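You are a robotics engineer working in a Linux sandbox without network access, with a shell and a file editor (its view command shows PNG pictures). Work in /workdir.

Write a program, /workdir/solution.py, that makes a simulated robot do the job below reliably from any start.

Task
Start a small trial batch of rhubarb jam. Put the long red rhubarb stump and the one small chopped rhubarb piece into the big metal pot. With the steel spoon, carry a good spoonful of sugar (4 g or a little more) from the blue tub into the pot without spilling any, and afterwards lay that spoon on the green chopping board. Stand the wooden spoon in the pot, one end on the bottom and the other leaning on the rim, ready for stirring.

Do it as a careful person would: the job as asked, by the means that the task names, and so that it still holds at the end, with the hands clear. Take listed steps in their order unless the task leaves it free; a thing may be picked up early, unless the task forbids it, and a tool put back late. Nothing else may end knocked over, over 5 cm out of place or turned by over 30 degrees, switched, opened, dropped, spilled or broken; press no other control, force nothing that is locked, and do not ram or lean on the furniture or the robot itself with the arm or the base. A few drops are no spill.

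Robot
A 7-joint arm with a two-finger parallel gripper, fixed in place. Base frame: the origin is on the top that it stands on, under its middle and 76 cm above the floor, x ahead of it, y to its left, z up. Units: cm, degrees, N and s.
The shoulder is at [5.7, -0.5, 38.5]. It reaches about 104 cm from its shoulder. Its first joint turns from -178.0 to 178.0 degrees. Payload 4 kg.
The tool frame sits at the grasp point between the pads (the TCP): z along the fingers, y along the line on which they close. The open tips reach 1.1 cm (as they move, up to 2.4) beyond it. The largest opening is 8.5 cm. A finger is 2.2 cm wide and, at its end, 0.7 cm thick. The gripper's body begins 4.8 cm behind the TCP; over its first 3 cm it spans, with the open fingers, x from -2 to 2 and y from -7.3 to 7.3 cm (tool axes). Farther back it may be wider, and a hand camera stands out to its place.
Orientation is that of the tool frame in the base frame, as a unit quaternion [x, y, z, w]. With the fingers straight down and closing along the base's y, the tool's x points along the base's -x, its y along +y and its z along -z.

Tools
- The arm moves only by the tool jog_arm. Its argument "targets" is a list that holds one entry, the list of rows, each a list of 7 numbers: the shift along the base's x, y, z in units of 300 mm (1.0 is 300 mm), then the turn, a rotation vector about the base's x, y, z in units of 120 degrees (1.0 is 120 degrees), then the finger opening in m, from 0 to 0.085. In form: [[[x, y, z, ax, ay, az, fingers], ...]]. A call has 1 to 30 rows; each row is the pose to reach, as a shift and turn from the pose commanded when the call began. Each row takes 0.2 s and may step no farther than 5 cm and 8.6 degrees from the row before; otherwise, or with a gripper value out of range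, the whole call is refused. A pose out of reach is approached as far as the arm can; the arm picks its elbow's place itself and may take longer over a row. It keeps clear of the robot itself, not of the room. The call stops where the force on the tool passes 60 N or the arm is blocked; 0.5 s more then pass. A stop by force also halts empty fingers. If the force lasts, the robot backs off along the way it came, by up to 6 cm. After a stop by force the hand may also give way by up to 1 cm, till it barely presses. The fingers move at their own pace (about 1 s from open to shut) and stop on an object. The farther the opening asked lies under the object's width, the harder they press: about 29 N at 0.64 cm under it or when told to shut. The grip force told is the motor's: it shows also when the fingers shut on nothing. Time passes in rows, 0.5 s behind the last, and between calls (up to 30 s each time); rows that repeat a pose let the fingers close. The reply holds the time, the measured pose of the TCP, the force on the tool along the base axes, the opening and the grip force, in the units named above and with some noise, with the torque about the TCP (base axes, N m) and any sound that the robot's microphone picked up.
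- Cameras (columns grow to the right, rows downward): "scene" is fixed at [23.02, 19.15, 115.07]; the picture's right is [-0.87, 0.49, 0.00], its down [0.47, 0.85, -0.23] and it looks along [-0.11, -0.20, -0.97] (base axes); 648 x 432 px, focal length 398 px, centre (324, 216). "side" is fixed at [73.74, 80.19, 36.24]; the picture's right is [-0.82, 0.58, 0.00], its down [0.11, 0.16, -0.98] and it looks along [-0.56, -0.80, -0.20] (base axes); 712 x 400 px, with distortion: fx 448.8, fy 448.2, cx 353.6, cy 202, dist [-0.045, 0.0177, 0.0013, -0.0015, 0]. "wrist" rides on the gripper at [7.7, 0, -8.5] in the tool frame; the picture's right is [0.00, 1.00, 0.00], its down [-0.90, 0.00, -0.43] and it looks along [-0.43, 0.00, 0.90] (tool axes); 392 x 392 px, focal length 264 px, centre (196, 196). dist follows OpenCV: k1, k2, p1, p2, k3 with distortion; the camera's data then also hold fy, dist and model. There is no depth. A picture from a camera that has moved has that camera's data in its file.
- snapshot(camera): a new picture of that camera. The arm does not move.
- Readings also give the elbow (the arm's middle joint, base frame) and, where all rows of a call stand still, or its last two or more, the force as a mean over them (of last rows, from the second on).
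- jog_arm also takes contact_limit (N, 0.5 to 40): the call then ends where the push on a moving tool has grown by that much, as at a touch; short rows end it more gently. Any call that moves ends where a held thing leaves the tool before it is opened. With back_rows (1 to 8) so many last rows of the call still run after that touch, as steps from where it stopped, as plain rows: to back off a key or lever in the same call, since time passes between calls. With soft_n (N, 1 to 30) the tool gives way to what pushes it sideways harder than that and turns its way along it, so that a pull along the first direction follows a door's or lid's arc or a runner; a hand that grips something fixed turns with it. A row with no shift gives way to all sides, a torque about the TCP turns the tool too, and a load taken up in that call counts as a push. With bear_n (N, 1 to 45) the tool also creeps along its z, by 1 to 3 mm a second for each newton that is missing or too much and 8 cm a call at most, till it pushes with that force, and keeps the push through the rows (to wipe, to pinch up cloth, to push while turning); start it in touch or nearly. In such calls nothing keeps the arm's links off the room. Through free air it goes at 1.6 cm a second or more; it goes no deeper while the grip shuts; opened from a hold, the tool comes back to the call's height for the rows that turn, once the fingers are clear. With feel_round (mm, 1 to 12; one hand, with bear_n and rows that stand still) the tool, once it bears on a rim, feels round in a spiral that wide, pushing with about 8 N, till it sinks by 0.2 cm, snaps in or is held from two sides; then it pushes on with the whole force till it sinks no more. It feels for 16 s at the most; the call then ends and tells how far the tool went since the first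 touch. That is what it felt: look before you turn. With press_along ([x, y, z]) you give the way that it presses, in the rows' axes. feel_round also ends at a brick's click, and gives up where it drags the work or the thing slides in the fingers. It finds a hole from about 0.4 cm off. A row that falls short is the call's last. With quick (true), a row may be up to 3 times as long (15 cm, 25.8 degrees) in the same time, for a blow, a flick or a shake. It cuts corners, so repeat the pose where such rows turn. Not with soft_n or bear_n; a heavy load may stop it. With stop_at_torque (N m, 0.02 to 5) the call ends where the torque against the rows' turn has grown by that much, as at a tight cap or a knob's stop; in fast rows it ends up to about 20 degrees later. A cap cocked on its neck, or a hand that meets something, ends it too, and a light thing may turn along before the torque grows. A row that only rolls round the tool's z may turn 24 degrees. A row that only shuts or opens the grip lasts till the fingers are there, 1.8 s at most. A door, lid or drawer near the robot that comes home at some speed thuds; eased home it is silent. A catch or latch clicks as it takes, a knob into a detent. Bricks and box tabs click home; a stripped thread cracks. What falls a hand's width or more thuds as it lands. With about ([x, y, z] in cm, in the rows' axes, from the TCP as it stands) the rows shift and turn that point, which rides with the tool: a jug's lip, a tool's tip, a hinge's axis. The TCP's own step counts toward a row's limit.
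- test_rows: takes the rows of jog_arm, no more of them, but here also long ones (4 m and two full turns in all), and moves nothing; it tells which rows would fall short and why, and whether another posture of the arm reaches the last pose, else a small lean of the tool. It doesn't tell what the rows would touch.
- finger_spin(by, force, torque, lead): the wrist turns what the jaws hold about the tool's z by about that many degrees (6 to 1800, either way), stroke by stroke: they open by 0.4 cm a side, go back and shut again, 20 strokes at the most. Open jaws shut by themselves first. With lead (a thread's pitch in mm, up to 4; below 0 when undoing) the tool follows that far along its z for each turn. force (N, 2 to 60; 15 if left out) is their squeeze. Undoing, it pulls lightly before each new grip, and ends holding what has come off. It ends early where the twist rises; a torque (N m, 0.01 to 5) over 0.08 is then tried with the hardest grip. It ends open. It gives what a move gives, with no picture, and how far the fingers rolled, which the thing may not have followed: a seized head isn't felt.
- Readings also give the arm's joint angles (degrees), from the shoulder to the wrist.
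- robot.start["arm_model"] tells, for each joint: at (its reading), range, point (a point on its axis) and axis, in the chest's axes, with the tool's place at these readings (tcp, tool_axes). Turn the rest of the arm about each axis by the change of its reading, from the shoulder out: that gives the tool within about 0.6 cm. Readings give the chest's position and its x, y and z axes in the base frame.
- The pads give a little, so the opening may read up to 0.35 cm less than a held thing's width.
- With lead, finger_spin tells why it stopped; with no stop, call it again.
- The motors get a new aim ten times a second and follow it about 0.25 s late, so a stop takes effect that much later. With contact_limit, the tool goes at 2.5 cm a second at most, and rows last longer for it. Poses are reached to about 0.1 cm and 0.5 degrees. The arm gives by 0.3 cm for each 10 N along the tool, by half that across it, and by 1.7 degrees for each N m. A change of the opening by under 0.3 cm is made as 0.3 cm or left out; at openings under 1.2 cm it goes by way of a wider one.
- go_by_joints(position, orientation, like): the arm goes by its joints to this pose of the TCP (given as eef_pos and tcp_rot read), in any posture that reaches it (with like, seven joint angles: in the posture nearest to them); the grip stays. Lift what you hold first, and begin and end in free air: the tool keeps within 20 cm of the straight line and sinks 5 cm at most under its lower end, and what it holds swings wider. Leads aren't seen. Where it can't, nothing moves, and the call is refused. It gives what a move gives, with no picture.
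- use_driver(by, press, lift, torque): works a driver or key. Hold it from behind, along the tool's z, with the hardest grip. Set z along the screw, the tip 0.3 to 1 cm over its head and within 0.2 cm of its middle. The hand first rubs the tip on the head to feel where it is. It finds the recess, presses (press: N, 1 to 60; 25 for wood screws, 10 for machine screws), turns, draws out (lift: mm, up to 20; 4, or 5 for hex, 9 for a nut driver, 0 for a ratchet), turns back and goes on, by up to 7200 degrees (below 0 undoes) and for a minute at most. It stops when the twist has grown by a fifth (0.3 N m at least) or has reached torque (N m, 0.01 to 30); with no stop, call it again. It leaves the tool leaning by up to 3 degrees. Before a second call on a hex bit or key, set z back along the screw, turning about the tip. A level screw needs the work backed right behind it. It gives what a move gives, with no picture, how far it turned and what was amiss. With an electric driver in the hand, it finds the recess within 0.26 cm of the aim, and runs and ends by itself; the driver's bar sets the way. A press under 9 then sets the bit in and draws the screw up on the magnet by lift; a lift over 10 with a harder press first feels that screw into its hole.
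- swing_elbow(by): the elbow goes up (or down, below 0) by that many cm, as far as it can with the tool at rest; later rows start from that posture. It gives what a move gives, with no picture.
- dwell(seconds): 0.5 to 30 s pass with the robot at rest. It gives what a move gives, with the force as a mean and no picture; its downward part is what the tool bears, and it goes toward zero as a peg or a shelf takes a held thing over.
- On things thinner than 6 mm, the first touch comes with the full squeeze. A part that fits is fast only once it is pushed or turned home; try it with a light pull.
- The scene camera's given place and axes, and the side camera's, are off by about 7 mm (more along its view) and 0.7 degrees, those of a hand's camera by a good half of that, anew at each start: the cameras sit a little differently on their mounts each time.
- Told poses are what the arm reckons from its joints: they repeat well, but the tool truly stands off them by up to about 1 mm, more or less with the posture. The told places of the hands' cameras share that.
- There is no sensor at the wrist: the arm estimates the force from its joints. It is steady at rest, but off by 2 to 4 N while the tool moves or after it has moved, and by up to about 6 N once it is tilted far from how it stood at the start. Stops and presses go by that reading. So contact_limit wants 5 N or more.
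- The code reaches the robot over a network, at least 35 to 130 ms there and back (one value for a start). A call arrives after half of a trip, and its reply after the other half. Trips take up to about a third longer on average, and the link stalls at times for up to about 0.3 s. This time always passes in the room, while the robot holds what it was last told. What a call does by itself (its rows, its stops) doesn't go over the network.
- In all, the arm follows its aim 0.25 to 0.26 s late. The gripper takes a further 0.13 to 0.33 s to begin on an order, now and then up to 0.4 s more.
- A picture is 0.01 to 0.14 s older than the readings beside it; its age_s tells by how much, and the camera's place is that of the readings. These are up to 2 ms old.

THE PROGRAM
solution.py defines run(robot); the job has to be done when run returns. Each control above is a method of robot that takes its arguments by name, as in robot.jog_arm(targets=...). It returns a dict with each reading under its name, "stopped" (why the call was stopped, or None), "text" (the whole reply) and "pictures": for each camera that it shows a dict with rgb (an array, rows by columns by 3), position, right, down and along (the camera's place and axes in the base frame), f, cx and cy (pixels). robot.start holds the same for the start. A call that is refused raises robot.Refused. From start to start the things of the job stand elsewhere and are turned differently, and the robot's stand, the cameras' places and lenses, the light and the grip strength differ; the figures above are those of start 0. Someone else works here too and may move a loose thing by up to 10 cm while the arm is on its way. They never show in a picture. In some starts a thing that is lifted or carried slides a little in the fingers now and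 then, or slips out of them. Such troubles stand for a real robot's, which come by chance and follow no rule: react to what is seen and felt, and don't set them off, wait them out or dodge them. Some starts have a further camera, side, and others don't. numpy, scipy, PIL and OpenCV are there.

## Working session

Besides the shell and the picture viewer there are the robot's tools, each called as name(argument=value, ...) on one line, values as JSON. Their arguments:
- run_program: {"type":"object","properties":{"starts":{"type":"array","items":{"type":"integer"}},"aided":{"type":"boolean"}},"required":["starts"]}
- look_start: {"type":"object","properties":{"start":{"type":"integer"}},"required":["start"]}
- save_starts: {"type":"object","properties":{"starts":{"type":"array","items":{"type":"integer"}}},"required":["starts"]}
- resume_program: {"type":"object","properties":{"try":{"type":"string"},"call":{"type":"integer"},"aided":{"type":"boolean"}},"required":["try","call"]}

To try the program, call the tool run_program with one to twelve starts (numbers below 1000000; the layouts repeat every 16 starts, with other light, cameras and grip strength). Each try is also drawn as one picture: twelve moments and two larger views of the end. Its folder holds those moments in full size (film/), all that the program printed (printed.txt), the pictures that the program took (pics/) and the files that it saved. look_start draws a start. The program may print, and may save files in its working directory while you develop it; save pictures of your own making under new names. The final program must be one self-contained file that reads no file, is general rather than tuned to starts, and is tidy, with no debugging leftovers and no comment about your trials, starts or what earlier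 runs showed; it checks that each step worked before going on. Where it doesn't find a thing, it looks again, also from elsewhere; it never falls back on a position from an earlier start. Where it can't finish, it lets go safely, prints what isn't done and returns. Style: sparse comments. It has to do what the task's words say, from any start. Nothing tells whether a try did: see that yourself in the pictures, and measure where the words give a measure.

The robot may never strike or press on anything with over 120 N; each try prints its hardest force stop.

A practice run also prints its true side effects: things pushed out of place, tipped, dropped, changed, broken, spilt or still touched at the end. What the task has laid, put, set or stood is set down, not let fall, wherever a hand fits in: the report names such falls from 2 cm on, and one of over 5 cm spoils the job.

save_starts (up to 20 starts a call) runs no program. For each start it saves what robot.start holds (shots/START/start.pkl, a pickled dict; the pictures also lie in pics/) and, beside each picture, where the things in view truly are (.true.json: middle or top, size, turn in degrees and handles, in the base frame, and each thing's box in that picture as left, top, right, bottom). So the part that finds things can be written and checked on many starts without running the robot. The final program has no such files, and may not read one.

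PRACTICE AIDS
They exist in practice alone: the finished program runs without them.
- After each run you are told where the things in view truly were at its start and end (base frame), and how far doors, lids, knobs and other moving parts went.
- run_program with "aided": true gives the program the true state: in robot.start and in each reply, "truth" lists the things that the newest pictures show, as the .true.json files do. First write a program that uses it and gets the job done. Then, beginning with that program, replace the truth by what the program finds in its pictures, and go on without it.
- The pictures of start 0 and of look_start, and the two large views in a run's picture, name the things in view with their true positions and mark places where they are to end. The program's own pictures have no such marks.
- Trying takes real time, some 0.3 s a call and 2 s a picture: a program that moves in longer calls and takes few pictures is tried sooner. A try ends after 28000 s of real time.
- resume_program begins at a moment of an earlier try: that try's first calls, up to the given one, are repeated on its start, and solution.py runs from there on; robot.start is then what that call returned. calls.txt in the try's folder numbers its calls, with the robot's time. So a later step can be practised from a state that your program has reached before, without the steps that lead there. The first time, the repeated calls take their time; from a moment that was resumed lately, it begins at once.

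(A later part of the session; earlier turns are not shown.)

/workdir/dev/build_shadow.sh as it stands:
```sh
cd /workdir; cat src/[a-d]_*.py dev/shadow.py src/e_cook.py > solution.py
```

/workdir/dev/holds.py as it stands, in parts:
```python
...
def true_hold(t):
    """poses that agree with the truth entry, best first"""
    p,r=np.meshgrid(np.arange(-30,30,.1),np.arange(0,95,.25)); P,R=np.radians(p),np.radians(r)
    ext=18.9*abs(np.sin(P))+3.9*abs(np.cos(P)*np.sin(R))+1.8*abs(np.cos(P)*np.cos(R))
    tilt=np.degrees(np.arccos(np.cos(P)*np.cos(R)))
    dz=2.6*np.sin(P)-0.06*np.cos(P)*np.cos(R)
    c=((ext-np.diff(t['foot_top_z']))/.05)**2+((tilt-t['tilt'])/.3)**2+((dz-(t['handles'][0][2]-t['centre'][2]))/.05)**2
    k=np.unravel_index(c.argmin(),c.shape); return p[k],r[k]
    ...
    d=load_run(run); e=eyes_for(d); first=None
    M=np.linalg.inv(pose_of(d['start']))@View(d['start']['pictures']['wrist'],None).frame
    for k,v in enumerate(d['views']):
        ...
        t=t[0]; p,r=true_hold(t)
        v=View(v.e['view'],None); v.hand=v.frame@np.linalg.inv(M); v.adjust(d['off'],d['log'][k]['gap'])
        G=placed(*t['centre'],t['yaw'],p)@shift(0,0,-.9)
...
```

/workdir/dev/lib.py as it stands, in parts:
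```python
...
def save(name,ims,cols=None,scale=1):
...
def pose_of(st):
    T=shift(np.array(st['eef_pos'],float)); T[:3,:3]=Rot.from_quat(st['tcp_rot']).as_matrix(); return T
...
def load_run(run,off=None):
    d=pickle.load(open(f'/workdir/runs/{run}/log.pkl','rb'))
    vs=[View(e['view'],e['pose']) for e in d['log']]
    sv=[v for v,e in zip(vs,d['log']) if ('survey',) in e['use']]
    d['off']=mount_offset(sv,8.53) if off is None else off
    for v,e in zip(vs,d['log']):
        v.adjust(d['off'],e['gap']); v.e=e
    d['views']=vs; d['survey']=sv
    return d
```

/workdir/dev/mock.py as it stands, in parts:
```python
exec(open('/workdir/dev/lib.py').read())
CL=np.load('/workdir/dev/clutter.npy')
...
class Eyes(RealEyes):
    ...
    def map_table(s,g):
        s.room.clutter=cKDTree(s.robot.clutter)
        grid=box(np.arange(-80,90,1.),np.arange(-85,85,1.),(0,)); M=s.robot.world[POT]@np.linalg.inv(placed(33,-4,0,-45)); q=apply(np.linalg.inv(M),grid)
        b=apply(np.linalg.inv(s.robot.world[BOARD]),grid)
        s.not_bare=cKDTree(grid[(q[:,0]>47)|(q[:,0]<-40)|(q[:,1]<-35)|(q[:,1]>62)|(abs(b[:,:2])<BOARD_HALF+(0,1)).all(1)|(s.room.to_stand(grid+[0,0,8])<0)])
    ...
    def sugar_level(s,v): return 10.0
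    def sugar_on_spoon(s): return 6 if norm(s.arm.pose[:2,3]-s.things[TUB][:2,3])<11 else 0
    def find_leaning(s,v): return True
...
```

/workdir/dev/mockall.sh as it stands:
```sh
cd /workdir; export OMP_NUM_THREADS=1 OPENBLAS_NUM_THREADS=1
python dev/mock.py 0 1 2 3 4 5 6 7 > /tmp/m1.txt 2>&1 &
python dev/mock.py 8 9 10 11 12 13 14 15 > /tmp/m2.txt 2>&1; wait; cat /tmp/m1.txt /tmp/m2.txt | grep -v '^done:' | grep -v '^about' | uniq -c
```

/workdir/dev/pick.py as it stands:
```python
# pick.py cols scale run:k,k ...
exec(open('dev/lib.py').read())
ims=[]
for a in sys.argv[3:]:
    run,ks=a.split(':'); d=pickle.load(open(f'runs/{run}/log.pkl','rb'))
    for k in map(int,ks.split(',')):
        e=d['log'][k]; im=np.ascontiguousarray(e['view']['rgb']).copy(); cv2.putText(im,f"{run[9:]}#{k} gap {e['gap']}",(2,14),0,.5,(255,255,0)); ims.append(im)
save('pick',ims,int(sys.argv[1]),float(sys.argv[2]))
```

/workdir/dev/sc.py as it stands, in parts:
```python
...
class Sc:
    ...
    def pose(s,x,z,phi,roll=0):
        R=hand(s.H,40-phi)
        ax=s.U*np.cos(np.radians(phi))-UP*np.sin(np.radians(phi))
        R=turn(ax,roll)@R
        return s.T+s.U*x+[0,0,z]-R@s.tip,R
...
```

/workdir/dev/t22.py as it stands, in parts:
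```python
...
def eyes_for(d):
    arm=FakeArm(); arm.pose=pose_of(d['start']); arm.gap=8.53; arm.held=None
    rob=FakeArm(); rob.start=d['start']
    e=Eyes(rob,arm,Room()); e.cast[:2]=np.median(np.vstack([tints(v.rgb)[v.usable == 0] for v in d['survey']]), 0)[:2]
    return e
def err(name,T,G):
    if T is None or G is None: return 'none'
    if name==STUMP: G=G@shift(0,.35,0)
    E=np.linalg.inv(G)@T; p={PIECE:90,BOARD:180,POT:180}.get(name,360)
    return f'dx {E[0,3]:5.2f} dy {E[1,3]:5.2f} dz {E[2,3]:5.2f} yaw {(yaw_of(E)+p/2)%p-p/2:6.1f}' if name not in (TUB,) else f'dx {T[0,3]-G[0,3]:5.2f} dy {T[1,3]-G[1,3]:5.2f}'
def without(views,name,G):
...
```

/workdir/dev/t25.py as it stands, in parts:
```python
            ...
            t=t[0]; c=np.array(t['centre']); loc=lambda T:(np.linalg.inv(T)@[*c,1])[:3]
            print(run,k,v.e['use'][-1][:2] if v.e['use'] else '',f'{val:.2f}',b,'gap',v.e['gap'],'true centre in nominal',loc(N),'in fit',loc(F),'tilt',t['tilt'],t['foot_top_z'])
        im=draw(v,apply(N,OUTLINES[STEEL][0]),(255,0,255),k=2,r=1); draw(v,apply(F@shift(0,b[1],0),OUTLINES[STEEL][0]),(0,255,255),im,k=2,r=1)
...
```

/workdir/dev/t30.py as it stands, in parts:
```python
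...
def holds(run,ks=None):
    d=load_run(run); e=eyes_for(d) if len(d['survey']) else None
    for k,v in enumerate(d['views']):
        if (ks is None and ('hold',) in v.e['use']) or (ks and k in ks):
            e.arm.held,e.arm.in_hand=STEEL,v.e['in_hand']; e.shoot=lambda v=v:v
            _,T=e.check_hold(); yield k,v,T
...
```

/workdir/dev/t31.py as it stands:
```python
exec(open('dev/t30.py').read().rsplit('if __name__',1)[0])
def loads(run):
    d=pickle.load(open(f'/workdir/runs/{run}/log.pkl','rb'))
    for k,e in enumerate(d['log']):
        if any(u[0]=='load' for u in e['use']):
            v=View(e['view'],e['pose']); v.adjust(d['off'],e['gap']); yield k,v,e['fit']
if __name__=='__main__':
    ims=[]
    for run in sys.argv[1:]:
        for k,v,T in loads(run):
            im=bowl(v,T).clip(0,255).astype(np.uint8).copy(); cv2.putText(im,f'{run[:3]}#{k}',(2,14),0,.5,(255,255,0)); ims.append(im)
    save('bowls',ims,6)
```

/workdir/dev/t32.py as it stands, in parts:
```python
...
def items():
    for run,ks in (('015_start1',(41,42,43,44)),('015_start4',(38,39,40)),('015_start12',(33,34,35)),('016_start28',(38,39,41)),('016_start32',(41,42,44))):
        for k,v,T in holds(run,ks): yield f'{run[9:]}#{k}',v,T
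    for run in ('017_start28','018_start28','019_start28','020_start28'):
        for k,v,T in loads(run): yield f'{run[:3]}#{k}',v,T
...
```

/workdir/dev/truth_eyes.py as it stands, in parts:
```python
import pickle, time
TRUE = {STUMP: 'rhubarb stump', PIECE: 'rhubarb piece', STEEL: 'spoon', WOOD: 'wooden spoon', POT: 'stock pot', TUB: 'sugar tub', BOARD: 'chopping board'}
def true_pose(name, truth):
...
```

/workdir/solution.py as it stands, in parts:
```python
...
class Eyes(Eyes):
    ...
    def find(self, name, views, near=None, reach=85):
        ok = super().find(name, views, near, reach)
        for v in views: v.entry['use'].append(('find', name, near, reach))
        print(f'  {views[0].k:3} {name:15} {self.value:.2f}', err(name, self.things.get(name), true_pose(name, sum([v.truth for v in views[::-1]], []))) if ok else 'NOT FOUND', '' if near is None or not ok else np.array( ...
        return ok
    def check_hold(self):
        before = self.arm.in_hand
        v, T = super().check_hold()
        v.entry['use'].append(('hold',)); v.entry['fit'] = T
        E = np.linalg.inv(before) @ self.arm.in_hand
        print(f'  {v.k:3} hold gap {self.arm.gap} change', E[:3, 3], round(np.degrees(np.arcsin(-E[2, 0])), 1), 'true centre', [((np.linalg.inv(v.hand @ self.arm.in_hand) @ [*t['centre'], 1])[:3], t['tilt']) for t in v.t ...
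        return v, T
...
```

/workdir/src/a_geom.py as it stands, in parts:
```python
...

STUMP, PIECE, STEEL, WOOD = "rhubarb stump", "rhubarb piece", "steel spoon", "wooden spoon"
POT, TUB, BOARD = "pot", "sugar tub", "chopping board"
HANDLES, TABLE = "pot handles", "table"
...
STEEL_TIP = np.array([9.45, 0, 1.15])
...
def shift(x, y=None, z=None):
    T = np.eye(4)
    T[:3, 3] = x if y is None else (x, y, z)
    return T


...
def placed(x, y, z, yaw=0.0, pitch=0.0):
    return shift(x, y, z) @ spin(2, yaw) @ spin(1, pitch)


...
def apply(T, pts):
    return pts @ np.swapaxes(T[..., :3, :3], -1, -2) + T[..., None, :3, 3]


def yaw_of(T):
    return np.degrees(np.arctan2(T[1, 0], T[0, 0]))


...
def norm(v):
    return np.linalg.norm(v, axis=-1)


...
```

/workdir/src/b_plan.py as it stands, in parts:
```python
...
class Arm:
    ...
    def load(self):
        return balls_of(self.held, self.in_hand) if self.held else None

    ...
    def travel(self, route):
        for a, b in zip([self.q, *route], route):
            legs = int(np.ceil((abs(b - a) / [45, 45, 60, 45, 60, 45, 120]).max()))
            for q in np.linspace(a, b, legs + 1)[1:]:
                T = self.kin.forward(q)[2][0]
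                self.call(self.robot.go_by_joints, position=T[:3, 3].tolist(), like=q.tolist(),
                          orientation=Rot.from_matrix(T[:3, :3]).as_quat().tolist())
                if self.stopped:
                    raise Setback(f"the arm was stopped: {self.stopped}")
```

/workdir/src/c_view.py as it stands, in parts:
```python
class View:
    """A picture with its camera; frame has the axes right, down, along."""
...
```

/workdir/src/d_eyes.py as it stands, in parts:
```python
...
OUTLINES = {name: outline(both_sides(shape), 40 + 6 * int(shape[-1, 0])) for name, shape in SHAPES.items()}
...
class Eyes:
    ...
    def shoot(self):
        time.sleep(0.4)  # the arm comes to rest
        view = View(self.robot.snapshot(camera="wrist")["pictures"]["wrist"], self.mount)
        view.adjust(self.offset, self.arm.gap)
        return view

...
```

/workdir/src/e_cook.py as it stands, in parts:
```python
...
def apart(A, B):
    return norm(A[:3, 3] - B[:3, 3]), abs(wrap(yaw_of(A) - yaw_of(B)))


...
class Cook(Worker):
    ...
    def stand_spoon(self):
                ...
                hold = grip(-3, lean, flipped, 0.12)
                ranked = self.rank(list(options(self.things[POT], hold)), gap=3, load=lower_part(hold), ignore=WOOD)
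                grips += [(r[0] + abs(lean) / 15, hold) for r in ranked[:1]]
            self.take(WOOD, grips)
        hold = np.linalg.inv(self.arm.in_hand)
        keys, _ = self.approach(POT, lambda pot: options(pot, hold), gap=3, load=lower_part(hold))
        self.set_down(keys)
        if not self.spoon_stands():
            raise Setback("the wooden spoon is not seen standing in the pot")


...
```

```bash
cd /workdir && cat > dev/shadow.py <<'EOF'


import pickle, time, builtins
TRUE = {STUMP: 'rhubarb stump', PIECE: 'rhubarb piece', STEEL: 'spoon', WOOD: 'wooden spoon', POT: 'stock pot', TUB: 'sugar tub', BOARD: 'chopping board'}
def note(*a):
    with open('shadow.txt', 'a') as f: builtins.print(*a, file=f)
def print(*a):
    note(*a)
    if not str(a[0]).startswith('done'): builtins.print(*a)
def true_pose(name, truth):
    for t in truth:
        if t['name'] == TRUE[name]:
            T = placed(t['centre'][0], t['centre'][1], t['foot_top_z'][0], t['yaw'])
            return T @ shift(0, 1.75, 0) if name == BOARD else T
def err(name,T,G):
    if T is None or G is None: return 'none'
    if name==STUMP: G=G@shift(0,.35,0)
    E=np.linalg.inv(G)@T; p={PIECE:90,BOARD:180,POT:180}.get(name,360)
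    return f'dx {E[0,3]:5.2f} dy {E[1,3]:5.2f} dz {E[2,3]:5.2f} yaw {(yaw_of(E)+p/2)%p-p/2:6.1f}' if name not in (TUB,) else f'dx {T[0,3]-G[0,3]:5.2f} dy {T[1,3]-G[1,3]:5.2f}'
class Tap:
    def __init__(s, robot): s.robot, s.count = robot, 0
    def __getattr__(s, n):
        f = getattr(s.robot, n)
        if n not in ('jog_arm', 'snapshot', 'go_by_joints', 'dwell'): return f
        def g(**k):
            s.count += 1; s.last = f(**k); return s.last
        return g
class Arm(Arm):
    def __init__(self, robot, room): super().__init__(Tap(robot), room)
class Eyes(Eyes):
    def __init__(self, robot, arm, room):
        super().__init__(arm.robot, arm, room); self.log = []
        np.set_printoptions(precision=2, suppress=True, linewidth=200)
    def dump(self):
        pickle.dump(dict(log=self.log, start=self.robot.start, off=self.offset, cast=self.cast, not_bare=None if self.not_bare is None else self.not_bare.data.astype(np.float32), clutter=None if self.room.clutter is None else self.room.clutter.data), open('log.pkl', 'wb'))
    def shoot(self):
        v = super().shoot(); r = self.robot.last
        t = r.get('truth', [])
        v.truth = t['things'] if isinstance(t, dict) else t
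        v.entry = dict(view=r['pictures']['wrist'], pose=self.arm.pose.copy(), q=self.arm.q.copy(), call=self.robot.count, gap=self.arm.gap, truth=v.truth, held=self.arm.held, in_hand=self.arm.in_hand, as_taken=self.arm.as_taken, use=[], things=dict(self.things))
        v.k = len(self.log); self.log.append(v.entry); self.last = v; v.tag = f'  {v.k:3}/{self.robot.count:<3}'
        if v.k > 20: self.dump()
        return v
    def calibrate(self, views):
        super().calibrate(views)
        for v in views: v.entry['use'].append(('survey',))
        note('  offset', self.offset, 'cast', self.cast)
    def locate(self, name, views, near, reach):
        T, self.value = super().locate(name, views, near, reach)
        return T, self.value
    def find(self, name, views, near=None, reach=85):
        ok = super().find(name, views, near, reach)
        for v in views: v.entry['use'].append(('find', name, near, reach))
        note(views[0].tag, f'{name:15} {self.value:.2f}', err(name, self.things.get(name), true_pose(name, sum([v.truth for v in views[::-1]], []))) if ok else 'NOT FOUND', '' if near is None or not ok else np.array(apart(near, self.things[name])))
        return ok
    def check_hold(self):
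        before = self.arm.in_hand
        v, T = super().check_hold()
        v.entry['use'].append(('hold',)); v.entry['fit'] = T
        E = np.linalg.inv(before) @ self.arm.in_hand
        note(v.tag, f'hold gap {self.arm.gap} change', E[:3, 3], round(np.degrees(np.arcsin(-E[2, 0])), 1), 'roll', round(np.degrees(np.arcsin(E[2, 1]))), 'true centre', [((np.linalg.inv(v.hand @ self.arm.in_hand) @ [*t['centre'], 1])[:3], t['tilt']) for t in v.truth if t['name'] == 'spoon'])
        return v, T
    def sugar_level(self, views):
        for v in views: v.entry['use'].append(('level',))
        z = super().sugar_level(views); note('  level', z)
        return z
    def sugar_on_spoon(self):
        g = super().sugar_on_spoon(); self.last.entry['use'].append(('load', g)); self.dump(); note(self.last.tag, f'load {g:.1f}')
        return g
    def find_leaning(self, view):
        ok = super().find_leaning(view); view.entry['use'].append(('standing',)); self.dump()
        T = self.things.get(WOOD)
        note(view.tag, 'leaning', ok, None if T is None else (apply(T, np.array([[0, 0, .8]]))[0], round(yaw_of(T)), round(np.degrees(np.arcsin(-T[2, 0])))), [(t['centre'], t['yaw'], t['tilt'], t['foot_top_z']) for t in view.truth if t['name'] == 'wooden spoon'])
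        return ok
EOF
python - <<'EOF'
import re
s=open('/workdir/dev/lib.py').read()
s=s.replace("    vs=[View(e['view'],e['pose']) for e in d['log']]","    d['mount']=np.linalg.inv(pose_of(d['start']))@View(d['start']['pictures']['wrist']).frame\n    vs=[View(e['view'],d['mount']) for e in d['log']]")
open('/workdir/dev/lib.py','w').write(s)
s=open('/workdir/dev/t31.py').read()
s=s.replace("v=View(e['view'],e['pose'])","v=View(e['view'],np.linalg.inv(pose_of(d['start']))@View(d['start']['pictures']['wrist']).frame)")
open('/workdir/dev/t31.py','w').write(s)
s=open('/workdir/dev/holds.py').read()
s=s.replace("View(d['start']['pictures']['wrist'],None)","View(d['start']['pictures']['wrist'])").replace("v=View(v.e['view'],None); v.hand=v.frame@np.linalg.inv(M);","v=View(v.e['view'],M);")
open('/workdir/dev/holds.py','w').write(s)
EOF
cat dev/t22.py dev/t30.py; time sh dev/mockall.sh
```

```text
exec(open('dev/lib.py').read())
import copy
class FakeArm: pass
def eyes_for(d):
    arm=FakeArm(); arm.pose=pose_of(d['start']); arm.gap=8.53; arm.held=None
    rob=FakeArm(); rob.start=d['start']
    e=Eyes(rob,arm,Room()); e.cast[:2]=np.median(np.vstack([tints(v.rgb)[v.usable == 0] for v in d['survey']]), 0)[:2]
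    return e
def err(name,T,G):
    if T is None or G is None: return 'none'
    if name==STUMP: G=G@shift(0,.35,0)
    E=np.linalg.inv(G)@T; p={PIECE:90,BOARD:180,POT:180}.get(name,360)
    return f'dx {E[0,3]:5.2f} dy {E[1,3]:5.2f} dz {E[2,3]:5.2f} yaw {(yaw_of(E)+p/2)%p-p/2:6.1f}' if name not in (TUB,) else f'dx {T[0,3]-G[0,3]:5.2f} dy {T[1,3]-G[1,3]:5.2f}'
def without(views,name,G):
    out=[]
    for v in views:
        w=copy.copy(v); P=OUTLINES[name][0]-1.0*OUTLINES[name][1]
        w.usable=v.usable*~v.covered_by(apply(G,np.vstack([P,P*[1,1,0]+[0,0,1]]))); out.append(w)
    return out
if __name__=='__main__':
  for run in sys.argv[1:]:
    d=load_run(run); e=eyes_for(d); truth=sum([v.e['truth'] for v in d['survey'][::-1]],[])
    print('==',run)
    for name in (POT,TUB,BOARD,WOOD,STEEL,STUMP,PIECE):
        if name==BOARD and d.get('clutter') is not None: e.room.clutter=cKDTree(d['clutter'])
        t=time.time(); T,val=e.locate(name,d['survey'],None,85); t=time.time()-t; G=true_pose(name,truth)
        F,neg=e.locate(name,without(d['survey'],name,G),None,85); e.things[name]=T
        print(f'survey {name:15} {val:.2f} neg {neg:.2f}',err(name,T,G),f'{t:.1f}s',None if F is None else F[:2,3])
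    for k,v in enumerate(d['views']):
        for u in v.e['use']:
            if u[0]=='find' and u[2] is not None:
                e.arm.held,e.arm.in_hand=v.e['held'],v.e['in_hand']; name=u[1]; e.things.pop(e.arm.held,None); G=true_pose(name,v.e['truth'])
                if G is None: continue
                t=time.time(); T,val=e.locate(name,[v],u[2]@placed(.5,-.4,0,2),u[3]); t=time.time()-t
                F,neg=e.locate(name,without([v],name,G),None,85); e.things[name]=T
                print(f'{k:6} {name:15} {val:.2f} neg {neg:.2f}',err(name,T,G),f'{t:.1f}s',None if F is None else F[:2,3])
exec(open('dev/t22.py').read().split("if __name__")[0])
def bowl(v,T,z=1.5,px=40):
    xs=np.arange(10.2,2.8,-1/px); ys=np.arange(2.6,-2.6,-1/px)
    P=np.stack(np.broadcast_arrays(xs[:,None],ys[None],z),-1)
    return sample(v.rgb,v.project(apply(T,P.reshape(-1,3)).reshape(P.shape)))
def holds(run,ks=None):
    d=load_run(run); e=eyes_for(d) if len(d['survey']) else None
    for k,v in enumerate(d['views']):
        if (ks is None and ('hold',) in v.e['use']) or (ks and k in ks):
            e.arm.held,e.arm.in_hand=STEEL,v.e['in_hand']; e.shoot=lambda v=v:v
            _,T=e.check_hold(); yield k,v,T
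if __name__=='__main__':
    ims=[];raw=[]
    for run,ks in (('015_start1',(41,42,43,44)),('015_start4',(38,39,40)),('015_start12',(33,34,35)),('016_start28',(38,39,41)),('016_start32',(41,42,44))):
        for k,v,T in holds(run,ks):
            im=bowl(v,T).clip(0,255).astype(np.uint8).copy(); cv2.putText(im,f'{run[9:]}#{k}',(2,14),0,.5,(255,255,0)); ims.append(im)
            if k==39 and run=='016_start28': raw.append(v.rgb)
    save('bowls',ims,6); save('raw',raw,scale=2)
      1 == start 0 [-4.  26.6] -90
      8 setback: there is not enough sugar in the pot yet
      1 not done: carry a spoonful of sugar into the pot; lay the steel spoon on the board; stand the wooden spoon in the pot
      1 calls 138 sim s 434 cpu 12.8 worst clearance (1.1, 55) slack (11, 83, [7.0, 46.0, -74.0, 143.0, -4.0, 16.0, 102.0])
      1 == start 1 [ 5.4 27.1] 72
      8 setback: there is not enough sugar in the pot yet
      1 not done: carry a spoonful of sugar into the pot; lay the steel spoon on the board; stand the wooden spoon in the pot
      1 calls 136 sim s 426 cpu 8.8 worst clearance (1.4, 41) slack (8, 86, [-51.0, 16.0, -2.0, 143.0, 45.0, 26.0, 52.0])
      1 == start 2 [ 5.  32.2] -132
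      8 setback: there is not enough sugar in the pot yet
      1 not done: carry a spoonful of sugar into the pot; lay the steel spoon on the board; stand the wooden spoon in the pot
      1 calls 138 sim s 431 cpu 8.8 worst clearance (1.4, 56) slack (9, 16, [3.0, 13.0, -29.0, 39.0, 6.0, 108.0, -16.0])
      1 == start 3 [ 6.2 27.6] -83
      8 setback: there is not enough sugar in the pot yet
      1 not done: carry a spoonful of sugar into the pot; lay the steel spoon on the board; stand the wooden spoon in the pot
      1 calls 137 sim s 431 cpu 10.1 worst clearance (1.4, 54) slack (14, 25, [26.0, -23.0, 4.0, 86.0, 26.0, 103.0, -54.0])
      1 == start 4 [22.9  1.4] -175
      1 calls 101 sim s 300 cpu 5.1 worst clearance (1.3, 51) slack (14, 25, [26.0, -23.0, 4.0, 86.0, 26.0, 103.0, -54.0])
      1 == start 5 [10.9 34.5] 80
      8 setback: there is not enough sugar in the pot yet
      1 not done: carry a spoonful of sugar into the pot; lay the steel spoon on the board; stand the wooden spoon in the pot
      1 calls 135 sim s 420 cpu 8.7 worst clearance (1.4, 55) slack (12, 15, [7.0, 14.0, -30.0, 49.0, 30.0, 105.0, 44.0])
      1 == start 6 [13.7 27.6] -90
      8 setback: there is not enough sugar in the pot yet
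      1 not done: carry a spoonful of sugar into the pot; lay the steel spoon on the board; stand the wooden spoon in the pot
      1 calls 140 sim s 437 cpu 8.8 worst clearance (1.4, 58) slack (7, 0, [113.0, -32.0, 70.0, 68.0, 42.0, 110.0, 155.0])
      1 == start 7 [-4.9 36.8] -160
      8 setback: there is not enough sugar in the pot yet
      1 not done: carry a spoonful of sugar into the pot; lay the steel spoon on the board; stand the wooden spoon in the pot
      1 calls 136 sim s 427 cpu 10.5 worst clearance (1.4, 54) slack (14, 25, [26.0, -23.0, 4.0, 86.0, 26.0, 103.0, -54.0])
      1 == start 8 [ 1.6 35.3] 106
      8 setback: there is not enough sugar in the pot yet
      1 not done: carry a spoonful of sugar into the pot; lay the steel spoon on the board; stand the wooden spoon in the pot
      1 calls 136 sim s 421 cpu 9.5 worst clearance (1.4, 54) slack (14, 25, [26.0, -23.0, 4.0, 86.0, 26.0, 103.0, -54.0])
      1 == start 9 [ 1.9 38.2] -11
      8 setback: there is not enough sugar in the pot yet
      1 not done: carry a spoonful of sugar into the pot; lay the steel spoon on the board; stand the wooden spoon in the pot
      1 calls 137 sim s 421 cpu 9.3 worst clearance (1.4, 54) slack (14, 25, [26.0, -23.0, 4.0, 86.0, 26.0, 103.0, -54.0])
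      1 == start 10 [ 6.2 27.3] 128
      8 setback: there is not enough sugar in the pot yet
      1 not done: carry a spoonful of sugar into the pot; lay the steel spoon on the board; stand the wooden spoon in the pot
      1 calls 137 sim s 424 cpu 8.6 worst clearance (1.4, 41) slack (8, 87, [-51.0, 16.0, -2.0, 143.0, 46.0, 26.0, 52.0])
      1 == start 11 [ 5.3 28.3] -37
      8 setback: there is not enough sugar in the pot yet
      1 not done: carry a spoonful of sugar into the pot; lay the steel spoon on the board; stand the wooden spoon in the pot
      1 calls 140 sim s 440 cpu 11.9 worst clearance (1.4, 54) slack (13, 135, [87.0, 74.0, -64.0, 59.0, 32.0, 104.0, 130.0])
      1 == start 12 [ 9.1 33.7] 163
      8 setback: there is not enough sugar in the pot yet
      1 not done: carry a spoonful of sugar into the pot; lay the steel spoon on the board; stand the wooden spoon in the pot
      1 calls 122 sim s 395 cpu 4.8 worst clearance (1.4, 41) slack (9, 15, [3.0, 13.0, -28.0, 39.0, 6.0, 108.0, -16.0])
      1 == start 13 [ 7.7 35.7] -128
      8 setback: there is not enough sugar in the pot yet
      1 not done: carry a spoonful of sugar into the pot; lay the steel spoon on the board; stand the wooden spoon in the pot
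      1 calls 136 sim s 428 cpu 9.9 worst clearance (1.4, 41) slack (9, 15, [3.0, 13.0, -28.0, 39.0, 6.0, 108.0, -16.0])
      1 == start 14 [ 5.  39.7] 176
      8 setback: there is not enough sugar in the pot yet
      1 not done: carry a spoonful of sugar into the pot; lay the steel spoon on the board; stand the wooden spoon in the pot
      1 calls 135 sim s 423 cpu 9.9 worst clearance (1.4, 54) slack (14, 25, [26.0, -23.0, 4.0, 86.0, 26.0, 103.0, -54.0])
      1 == start 15 [ 4.  31.1] -33
      8 setback: there is not enough sugar in the pot yet
      1 not done: carry a spoonful of sugar into the pot; lay the steel spoon on the board; stand the wooden spoon in the pot
      1 calls 137 sim s 438 cpu 12.0 worst clearance (1.1, 55) slack (9, 15, [3.0, 13.0, -29.0, 39.0, 6.0, 108.0, -16.0])
real	1m16.658s
user	2m28.535s
sys	0m0.620s
```

```bash
cd /workdir && python - <<'EOF'
s=open('/workdir/dev/mock.py').read()
s=s.replace("norm(s.arm.pose[:2,3]-s.things[TUB][:2,3])<11","norm(apply(s.arm.pose@s.arm.in_hand,STEEL_TIP[None])[0,:2]-s.things[TUB][:2,3])<7")
open('/workdir/dev/mock.py','w').write(s)
EOF
cat > dev/t43.py <<'EOF'
exec(open('dev/t22.py').read().rsplit('if __name__',1)[0])
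ims=[]
for run in sys.argv[1:]:
    d=load_run(run); e=eyes_for(d); sv=d['survey']
    for name in (POT,TUB,BOARD,WOOD,STEEL): e.find(name,sv)
    t=time.time(); e.map_table([sv[i:i+3] for i in range(0,len(sv),3)]); t=time.time()-t
    C=e.room.clutter.data; old=d['clutter']; print(run,len(C),len(old),round(t,1))
    S=2.4; im=np.zeros((int(190*S),int(190*S),3),np.uint8)
    def px(p): return int((95-p[1])*S),int((95-p[0])*S)
    for p in e.not_bare.data: cv2.circle(im,px(p),1,(50,50,50),-1)
    for p in old: cv2.circle(im,px(p),2,(255,0,255),-1)
    for p in C[np.argsort(C[:,2])]:
        col=cv2.applyColorMap(np.uint8([[min(255,p[2]*5)]]),cv2.COLORMAP_JET)[0,0,::-1]; cv2.circle(im,px(p),2,tuple(map(int,col)),-1)
    for n,T in e.things.items():
        for p in apply(T,OUTLINES[n][0]): cv2.circle(im,px(p),0,(255,255,255),-1)
    cv2.rectangle(im,px((-9.8,-13.3)),px((11.7,21.9)),(255,0,255)); cv2.putText(im,run,(2,14),0,.5,(255,255,0))
    ims.append(im)
save('maps',ims,3)
EOF
time python dev/t43.py 021_start48 021_start52 021_start49 021_start53 021_start54 021_start55; sh dev/mockall.sh | grep -v '== start'
```

```text
021_start48 4764 4833 4.1
021_start52 580 569 4.7
021_start49 4136 4151 4.8
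021_start53 4324 4369 3.9
021_start54 4618 4599 5.3
021_start55 4201 4172 5.1
      1 calls 118 sim s 328 cpu 12.8 worst clearance (1.0, 112) slack (11, 83, [7.0, 46.0, -74.0, 143.0, -4.0, 16.0, 102.0])
      1 calls 119 sim s 329 cpu 9.4 worst clearance (1.4, 41) slack (8, 86, [-51.0, 16.0, -2.0, 143.0, 45.0, 26.0, 52.0])
      1 calls 118 sim s 325 cpu 9.3 worst clearance (1.0, 112) slack (9, 16, [3.0, 13.0, -29.0, 39.0, 6.0, 108.0, -16.0])
      1 calls 117 sim s 326 cpu 9.2 worst clearance (1.0, 111) slack (14, 25, [26.0, -23.0, 4.0, 86.0, 26.0, 103.0, -54.0])
      1 calls 101 sim s 300 cpu 5.3 worst clearance (1.3, 51) slack (14, 25, [26.0, -23.0, 4.0, 86.0, 26.0, 103.0, -54.0])
      1 calls 115 sim s 316 cpu 7.7 worst clearance (1.0, 109) slack (12, 15, [7.0, 14.0, -30.0, 49.0, 30.0, 105.0, 44.0])
      1 calls 120 sim s 332 cpu 7.4 worst clearance (1.0, 114) slack (7, 0, [113.0, -32.0, 70.0, 68.0, 42.0, 110.0, 155.0])
      1 calls 116 sim s 322 cpu 8.9 worst clearance (1.0, 110) slack (14, 25, [26.0, -23.0, 4.0, 86.0, 26.0, 103.0, -54.0])
      1 calls 116 sim s 316 cpu 9.5 worst clearance (1.0, 110) slack (14, 25, [26.0, -23.0, 4.0, 86.0, 26.0, 103.0, -54.0])
      1 calls 117 sim s 316 cpu 9.6 worst clearance (1.0, 111) slack (14, 25, [26.0, -23.0, 4.0, 86.0, 26.0, 103.0, -54.0])
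      1 calls 120 sim s 325 cpu 9.4 worst clearance (1.4, 41) slack (8, 87, [-51.0, 16.0, -2.0, 143.0, 46.0, 26.0, 52.0])
      1 calls 118 sim s 330 cpu 9.5 worst clearance (1.0, 112) slack (14, 25, [26.0, -23.0, 4.0, 86.0, 26.0, 103.0, -54.0])
      1 calls 106 sim s 299 cpu 4.1 worst clearance (1.4, 41) slack (9, 15, [3.0, 13.0, -28.0, 39.0, 6.0, 108.0, -16.0])
      1 calls 119 sim s 331 cpu 8.8 worst clearance (1.4, 41) slack (9, 15, [3.0, 13.0, -28.0, 39.0, 6.0, 108.0, -16.0])
      1 calls 115 sim s 318 cpu 8.3 worst clearance (1.0, 109) slack (14, 25, [26.0, -23.0, 4.0, 86.0, 26.0, 103.0, -54.0])
      1 calls 117 sim s 332 cpu 10.8 worst clearance (1.0, 111) slack (9, 15, [3.0, 13.0, -29.0, 39.0, 6.0, 108.0, -16.0])
real	2m38.684s
user	2m39.781s
sys	0m7.035s
```

View /workdir/pics/maps.png

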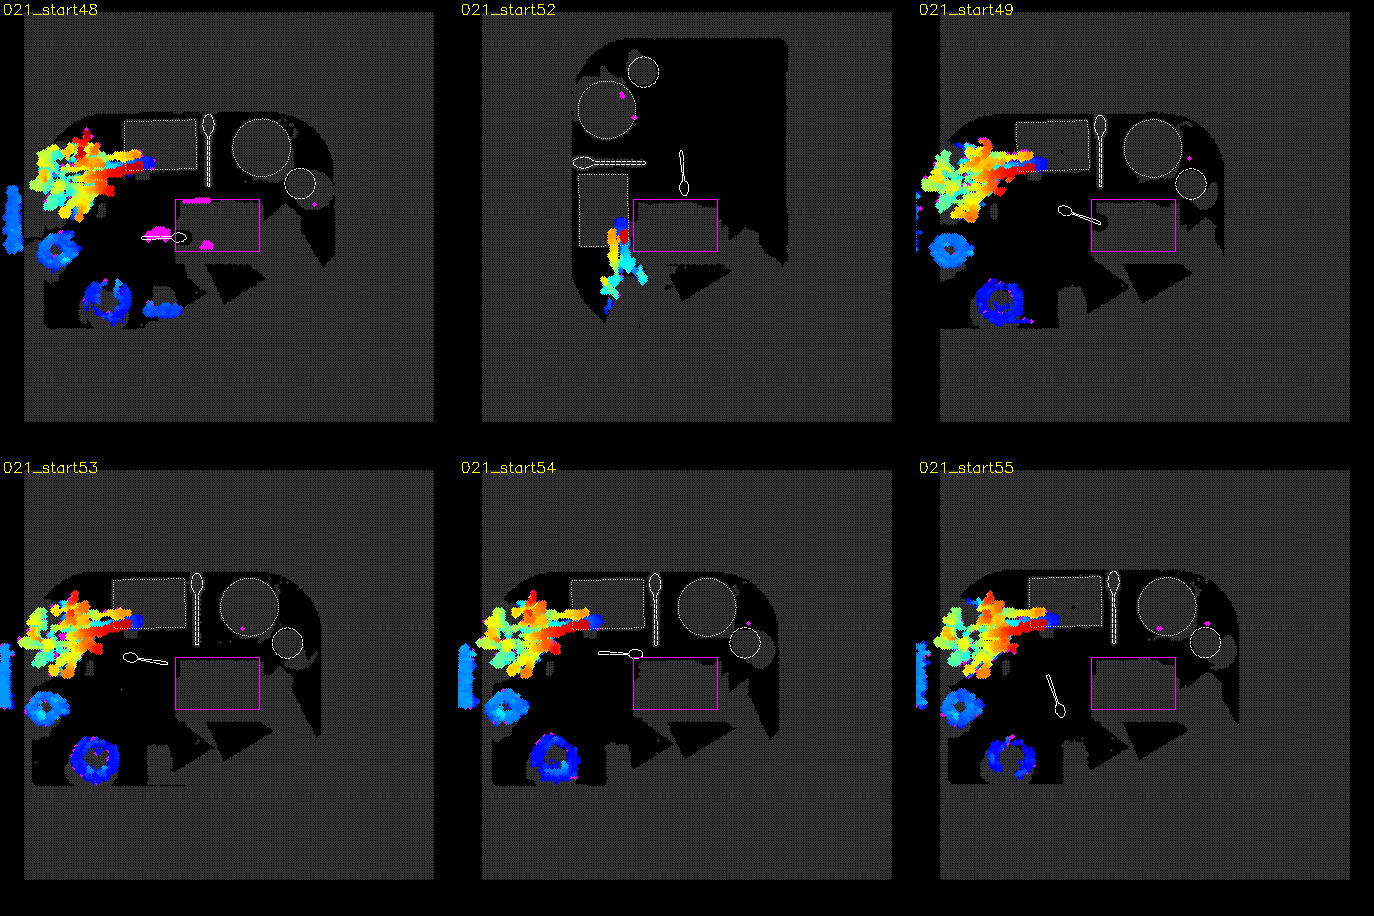

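```bash
cd /workdir && sh dev/build_shadow.sh && python -c "import solution"
```

```text
(no output)
```

run_program(starts=[48,52,53,54,56,57], aided=true)

```text
start 48: the program ran to its end; ended at 383 s after 178 calls; force stops 0; side effects: none; picture: runs/022_start48/film.png
truly, at the start (base frame, cm): rhubarb stump middle [40.0, 18.3, 1.7], turned -76.0 degrees; stock pot middle [33.0, -14.0, 8.0], turned -45.0 degrees; rhubarb piece middle [32.2, 24.3, 1.6], turned -55.0 degrees; spoon middle [-4.0, 26.6, 0.9], turned -90.0 degrees; sugar tub middle [18.0, -30.0, 7.3], turned -90.0 degrees; chopping board middle [32.6, 27.9, 0.4], turned -89.0 degrees; wooden spoon middle [32.0, 8.0, 0.8], turned 0.0 degrees; pot top [33.0, -14.0, 0.5], turned -45.0 degrees; rhubarb stalk middle [29.8, 53.7, 20.2], turned -89.0 degrees; rhubarb stalk middle [22.0, 57.8, 26.8], turned -81.0 degrees; rhubarb stalk middle [20.4, 55.2, 19.9], turned -140.0 degrees; rhubarb stalk middle [26.1, 62.6, 23.6], turned -17.0 degrees; rhubarb stalk middle [23.9, 53.9, 14.2], turned -85.0 degrees; rhubarb stalk middle [17.3, 59.8, 19.9], turned 171.0 degrees; rhubarb stalk middle [27.3, 58.6, 14.1], turned -122.0 degrees; rhubarb stalk middle [16.0, 62.0, 22.8], turned -92.0 degrees
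truly, at the end (base frame, cm): rhubarb stump middle [30.1, -14.4, 1.4], turned -97.0 degrees; stock pot middle [33.0, -14.0, 8.0], turned -45.0 degrees; rhubarb piece middle [33.3, -10.1, 1.3], turned -140.0 degrees; spoon middle [37.3, 28.0, 1.7], turned 91.0 degrees; sugar tub middle [18.0, -30.0, 7.3], turned -90.0 degrees; chopping board middle [32.6, 27.9, 0.4], turned -89.0 degrees; wooden spoon middle [31.8, -9.5, 10.8], turned -75.0 degrees; pot top [33.0, -14.0, 0.5], turned -45.0 degrees
truly, parts that move: shutter button slides from 0 (shut) to 2 (open) mm: -0 at the start, -0 to -0 on the way, -0 at the end; bucket handle turns from 0 (shut) to 251 (open) degrees: -0 at the start, -0 to -0 on the way, -0 at the end
about 9.0 g of sugar on the spoon
about 7.3 g of sugar on the spoon

start 52: the program ran to its end; ended at 254 s after 130 calls; force stops 0; side effects: stalk end was dropped, not set down; rhubarb stump was let fall 9 cm into its place; picture: runs/022_start52/film.png
truly, at the start (base frame, cm): rhubarb stump middle [16.7, 40.0, 1.7], turned 14.0 degrees; stock pot middle [49.0, 33.0, 8.0], turned 45.0 degrees; rhubarb piece middle [10.7, 32.2, 1.6], turned 35.0 degrees; spoon middle [22.9, 1.4, 0.9], turned -175.0 degrees; sugar tub middle [65.0, 18.0, 7.3], turned 0.0 degrees; chopping board middle [7.1, 32.6, 0.4], turned 1.0 degrees; wooden spoon middle [27.0, 32.0, 0.8], turned 90.0 degrees; pot top [49.0, 33.0, 0.5], turned 45.0 degrees; rhubarb stalk middle [-18.7, 29.8, 20.2], turned 1.0 degrees
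truly, at the end (base frame, cm): rhubarb stump middle [46.0, 31.9, 1.1], turned -111.0 degrees; stock pot middle [49.0, 33.0, 8.0], turned 45.0 degrees; rhubarb piece middle [10.7, 32.2, 1.6], turned 35.0 degrees; spoon middle [22.9, 1.4, 0.9], turned -175.0 degrees; sugar tub middle [65.0, 18.0, 7.3], turned 0.0 degrees; chopping board middle [7.1, 32.6, 0.4], turned 1.0 degrees; wooden spoon middle [27.0, 32.0, 0.8], turned 90.0 degrees; pot top [49.0, 33.0, 0.5], turned 45.0 degrees
setback: the rhubarb stump slipped out of the fingers
setback: the rhubarb stump has been moved
setback: the rhubarb stump has been moved
setback: the rhubarb stump has been moved
setback: the rhubarb stump has been moved
setback: the rhubarb stump has been moved
setback: the rhubarb stump has been moved
setback: the rhubarb stump has been moved
not done: put the rhubarb stump into the pot; put the rhubarb piece into the pot; carry a spoonful of sugar into the pot; lay the steel spoon on the board; stand the wooden spoon in the pot

start 53: the program ran to its end; ended at 385 s after 181 calls; force stops 0; side effects: none; picture: runs/022_start53/film.png
truly, at the start (base frame, cm): rhubarb stump middle [40.0, 23.3, 1.7], turned -76.0 degrees; stock pot middle [33.0, -9.0, 8.0], turned -45.0 degrees; rhubarb piece middle [32.2, 29.3, 1.6], turned -55.0 degrees; spoon middle [10.9, 34.5, 0.9], turned 80.0 degrees; sugar tub middle [18.0, -25.0, 7.3], turned -90.0 degrees; chopping board middle [32.6, 32.9, 0.4], turned -89.0 degrees; wooden spoon middle [32.0, 13.0, 0.8], turned 0.0 degrees; pot top [33.0, -9.0, 0.5], turned -45.0 degrees
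truly, at the end (base frame, cm): rhubarb stump middle [29.7, -9.5, 1.4], turned -96.0 degrees; stock pot middle [33.0, -9.0, 8.0], turned -45.0 degrees; rhubarb piece middle [33.5, -5.7, 1.3], turned -160.0 degrees; spoon middle [37.3, 32.8, 1.7], turned 92.0 degrees; sugar tub middle [18.0, -25.0, 7.3], turned -90.0 degrees; chopping board middle [32.6, 32.9, 0.4], turned -89.0 degrees; wooden spoon middle [31.5, -3.8, 11.1], turned -76.0 degrees; pot top [33.0, -9.0, 0.5], turned -45.0 degrees
truly, parts that move: shutter button slides from 0 (shut) to 2 (open) mm: -0 at the start, -0 to -0 on the way, -0 at the end; bucket handle turns from 0 (shut) to 251 (open) degrees: -0 at the start, -0 to -0 on the way, -0 at the end
setback: the steel spoon slipped out of the fingers
about 7.6 g of sugar on the spoon

start 54: the program ran to its end; ended at 387 s after 173 calls; force stops 0; side effects: none; picture: runs/022_start54/film.png
truly, at the start (base frame, cm): rhubarb stump middle [40.0, 23.3, 1.7], turned -76.0 degrees; stock pot middle [33.0, -9.0, 8.0], turned -45.0 degrees; rhubarb piece middle [32.2, 29.3, 1.6], turned -55.0 degrees; spoon middle [13.7, 27.6, 0.9], turned -90.0 degrees; sugar tub middle [18.0, -25.0, 7.3], turned -90.0 degrees; chopping board middle [32.6, 32.9, 0.4], turned -89.0 degrees; wooden spoon middle [32.0, 13.0, 0.8], turned 0.0 degrees; pot top [33.0, -9.0, 0.5], turned -45.0 degrees
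truly, at the end (base frame, cm): rhubarb stump middle [30.0, -9.4, 1.4], turned -96.0 degrees; stock pot middle [33.0, -9.0, 8.0], turned -45.0 degrees; rhubarb piece middle [33.8, -5.8, 1.3], turned -160.0 degrees; spoon middle [37.2, 32.3, 1.7], turned 91.0 degrees; sugar tub middle [18.0, -25.0, 7.3], turned -90.0 degrees; chopping board middle [32.6, 32.9, 0.4], turned -89.0 degrees; wooden spoon middle [31.8, -4.8, 10.6], turned -75.0 degrees; pot top [33.0, -9.0, 0.5], turned -45.0 degrees
truly, parts that move: shutter button slides from 0 (shut) to 2 (open) mm: -0 at the start, -0 to -0 on the way, -0 at the end; bucket handle turns from 0 (shut) to 251 (open) degrees: -0 at the start, -0 to -0 on the way, -0 at the end
about 6.9 g of sugar on the spoon

start 56: the program ran to its end; ended at 349 s after 170 calls; force stops 0; side effects: none; picture: runs/022_start56/film.png
truly, at the start (base frame, cm): rhubarb stump middle [40.0, 23.3, 1.7], turned -76.0 degrees; stock pot middle [33.0, -9.0, 8.0], turned -45.0 degrees; rhubarb piece middle [32.2, 29.3, 1.6], turned -55.0 degrees; spoon middle [1.6, 35.3, 0.9], turned 106.0 degrees; sugar tub middle [18.0, -25.0, 7.3], turned -90.0 degrees; chopping board middle [32.6, 32.9, 0.4], turned -89.0 degrees; wooden spoon middle [32.0, 13.0, 0.8], turned 0.0 degrees; pot top [33.0, -9.0, 0.5], turned -45.0 degrees
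truly, at the end (base frame, cm): rhubarb stump middle [30.3, -11.6, 1.4], turned -77.0 degrees; stock pot middle [33.0, -9.0, 8.0], turned -45.0 degrees; rhubarb piece middle [32.8, -5.8, 1.3], turned -139.0 degrees; spoon middle [37.8, 32.2, 1.7], turned 91.0 degrees; sugar tub middle [18.0, -25.0, 7.3], turned -90.0 degrees; chopping board middle [32.6, 32.9, 0.4], turned -89.0 degrees; wooden spoon middle [29.7, -6.0, 10.6], turned -45.0 degrees; pot top [33.0, -9.0, 0.5], turned -45.0 degrees
truly, parts that move: shutter button slides from 0 (shut) to 2 (open) mm: -0 at the start, -0 to -0 on the way, -0 at the end
about 7.9 g of sugar on the spoon

start 57: the program ran to its end; ended at 348 s after 173 calls; force stops 0; side effects: none; picture: runs/022_start57/film.png
truly, at the start (base frame, cm): rhubarb stump middle [40.0, 23.3, 1.7], turned -76.0 degrees; stock pot middle [33.0, -9.0, 8.0], turned -45.0 degrees; rhubarb piece middle [32.2, 29.3, 1.6], turned -55.0 degrees; spoon middle [1.9, 38.2, 0.9], turned -11.0 degrees; sugar tub middle [18.0, -25.0, 7.3], turned -90.0 degrees; chopping board middle [32.6, 32.9, 0.4], turned -89.0 degrees; wooden spoon middle [32.0, 13.0, 0.8], turned 0.0 degrees; pot top [33.0, -9.0, 0.5], turned -45.0 degrees
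truly, at the end (base frame, cm): rhubarb stump middle [29.9, -9.6, 1.4], turned -97.0 degrees; stock pot middle [33.0, -9.0, 8.0], turned -45.0 degrees; rhubarb piece middle [33.5, -5.7, 1.3], turned -160.0 degrees; spoon middle [37.3, 32.9, 1.7], turned 91.0 degrees; sugar tub middle [18.0, -25.0, 7.3], turned -90.0 degrees; chopping board middle [32.6, 32.9, 0.4], turned -89.0 degrees; wooden spoon middle [31.9, -4.8, 10.6], turned -75.0 degrees
truly, parts that move: shutter button slides from 0 (shut) to 2 (open) mm: -0 at the start, -0 to -0 on the way, -0 at the end; bucket handle turns from 0 (shut) to 251 (open) degrees: -0 at the start, -0 to -0 on the way, -0 at the end
about 8.8 g of sugar on the spoon
```

```bash
cd /workdir && cat runs/022_start52/shadow.txt | cut -c1-170; sed -n 55,80p runs/022_start52/calls.txt | cut -c1-220
```

```text
  offset [ 0.05 -0.07  0.38] cast [ 0.05 -0.06  0.  ]
    0/5   pot             0.68 dx  0.10 dy -0.15 dz  0.00 yaw   -1.0 
    0/5   sugar tub       0.53 dx -0.03 dy -0.34 
    0/5   chopping board  0.71 dx  0.33 dy -0.04 dz  0.00 yaw    0.1 
    0/5   wooden spoon    0.70 dx  0.04 dy -0.18 dz  0.00 yaw   -0.6 
    0/5   steel spoon     0.77 dx -0.02 dy  0.13 dz  0.00 yaw   -0.1 
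done: look over the table
   21/53  rhubarb stump   0.67 dx -0.03 dy  0.25 dz  0.00 yaw   -0.5 [11.1 12.4]
   22/55  rhubarb piece   0.73 dx -0.05 dy  0.20 dz  0.00 yaw   -3.7 [ 3.79 30.23]
   23/57  rhubarb stump   0.73 dx -0.07 dy  0.22 dz  0.00 yaw    0.1 [0.05 0.55]
   24/59  rhubarb stump   0.71 dx -0.19 dy  0.15 dz  0.00 yaw   -0.5 [0.14 0.55]
   25/65  pot             0.59 dx  0.07 dy  0.06 dz  0.00 yaw   -1.0 [0.22 0.  ]
setback: the rhubarb stump slipped out of the fingers
   26/70  rhubarb stump   0.65 dx -0.44 dy -0.32 dz  1.20 yaw -174.3 [  4.45 134.23]
   27/72  rhubarb stump   0.50 dx -0.26 dy -0.60 dz  1.20 yaw  178.5 [0.33 7.2 ]
   28/74  rhubarb stump   0.04 NOT FOUND 
   29/77  rhubarb stump   0.66 dx -0.38 dy -0.36 dz  1.20 yaw -173.5 [0.27 7.99]
setback: the rhubarb stump has been moved
   30/80  rhubarb stump   0.49 dx -0.29 dy -0.61 dz  1.20 yaw  178.4 [0.26 8.18]
   31/82  rhubarb stump   0.50 dx -0.26 dy -0.60 dz  1.20 yaw  178.4 [0.04 0.  ]
   32/84  rhubarb stump   0.04 NOT FOUND 
   33/87  rhubarb stump   0.67 dx -0.43 dy -0.38 dz  1.20 yaw -174.0 [0.28 7.63]
setback: the rhubarb stump has been moved
   34/90  rhubarb stump   0.51 dx -0.29 dy -0.62 dz  1.20 yaw  178.2 [0.28 7.81]
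   35/92  rhubarb stump   0.04 NOT FOUND 
   36/95  rhubarb stump   0.67 dx -0.46 dy -0.29 dz  1.20 yaw -174.5 [0.37 7.32]
setback: the rhubarb stump has been moved
   37/98  rhubarb stump   0.51 dx -0.34 dy -0.60 dz  1.20 yaw  178.9 [0.34 6.6 ]
   38/100 rhubarb stump   0.04 NOT FOUND 
   39/103 rhubarb stump   0.66 dx -0.52 dy -0.57 dz  1.20 yaw  178.3 [0.19 0.55]
setback: the rhubarb stump has been moved
   40/106 rhubarb stump   0.50 dx -0.27 dy -0.60 dz  1.20 yaw  178.3 [0.25 0.06]
   41/108 rhubarb stump   0.04 NOT FOUND 
   42/111 rhubarb stump   0.67 dx -0.40 dy -0.37 dz  1.20 yaw -172.6 [0.27 9.1 ]
setback: the rhubarb stump has been moved
   43/114 rhubarb stump   0.50 dx -0.31 dy -0.61 dz  1.20 yaw  178.3 [0.27 9.1 ]
   44/116 rhubarb stump   0.50 dx -0.28 dy -0.60 dz  1.20 yaw  178.2 [0.03 0.06]
   45/118 rhubarb stump   0.04 NOT FOUND 
   46/121 rhubarb stump   0.67 dx -0.42 dy -0.33 dz  1.20 yaw -173.6 [0.3  8.18]
setback: the rhubarb stump has been moved
   47/124 rhubarb stump   0.50 dx -0.27 dy -0.60 dz  1.20 yaw  178.8 [0.31 7.56]
   48/126 rhubarb stump   0.04 NOT FOUND 
   49/129 rhubarb stump   0.67 dx -0.45 dy -0.34 dz  1.20 yaw -173.4 [0.32 7.75]
setback: the rhubarb stump has been moved
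not done: put the rhubarb stump into the pot; put the rhubarb piece into the pot; carry a spoonful of sugar into the pot; lay the steel spoon on the board; stand the wood
55 95.7 s snapshot
56 99.1 s go_by_joints
57 99.6 s snapshot
58 101.4 s jog_arm
59 101.9 s snapshot
60 102.7 s jog_arm
61 105.3 s jog_arm
62 107.2 s jog_arm
63 110.2 s jog_arm
64 112.9 s go_by_joints
65 113.3 s snapshot
66 116.5 s jog_arm
67 118.9 s jog_arm
68 121.2 s jog_arm
69 123.8 s go_by_joints
70 124.2 s snapshot
71 129.3 s go_by_joints
72 129.7 s snapshot
73 131.6 s jog_arm
74 132.1 s snapshot
75 134.7 s jog_arm
76 139.9 s go_by_joints
77 140.3 s snapshot
78 142.3 s jog_arm
79 147.1 s go_by_joints
80 147.6 s snapshot
```

```bash
cd /workdir && python dev/pick.py 3 1.1 022_start52:24,25,26,27,28,29; python - <<'EOF'
import pickle
d=pickle.load(open('/workdir/runs/022_start52/log.pkl','rb'))
for k in (24,25,26,28):
    e=d['log'][k]; print(k,e['gap'],e['pose'][:3,3].round(1),[t for t in e['truth'] if t['name']=='rhubarb stump'])
EOF
head -c 1500 runs/022_start52/printed.txt; ls runs/022_start52 runs/022_start52/film
```

```text
24 5.52 [16.4 40.5  8.3] [{'name': 'rhubarb stump', 'centre': [16.7, 40.0, 1.7], 'size': [7.8, 3.2, 1.7], 'yaw': 14.0, 'tilt': 0, 'foot_top_z': [0.8, 2.5]}]
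25 2.92 [47.3 30.7 33. ] [{'name': 'rhubarb stump', 'centre': [47.2, 30.5, 31.4], 'size': [7.8, 3.2, 1.7], 'yaw': -57.0, 'tilt': 0, 'foot_top_z': [30.5, 32.2]}]
26 8.53 [52.1 22.  30. ] [{'name': 'rhubarb stump', 'centre': [46.0, 31.9, 1.1], 'size': [7.8, 3.2, 1.7], 'yaw': -111.0, 'tilt': 154, 'foot_top_z': [-0.7, 2.9]}]
28 5.52 [45.9 32.3  7.9] [{'name': 'rhubarb stump', 'centre': [46.0, 31.9, 1.1], 'size': [7.8, 3.2, 1.7], 'yaw': -111.0, 'tilt': 154, 'foot_top_z': [-0.7, 2.9]}]
setback: the rhubarb stump slipped out of the fingers
setback: the rhubarb stump has been moved
setback: the rhubarb stump has been moved
setback: the rhubarb stump has been moved
setback: the rhubarb stump has been moved
setback: the rhubarb stump has been moved
setback: the rhubarb stump has been moved
setback: the rhubarb stump has been moved
not done: put the rhubarb stump into the pot; put the rhubarb piece into the pot; carry a spoonful of sugar into the pot; lay the steel spoon on the board; stand the wooden spoon in the pot
runs/022_start52:
calls.txt
film
film.png
log.pkl
pics
printed.txt
shadow.txt
solution.py

runs/022_start52/film:
00_0s.png
01_18s.png
02_30s.png
03_47s.png
04_87s.png
05_99s.png
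06_119s.png
07_140s.png
08_169s.png
09_203s.png
10_225s.png
11_254s.png
```

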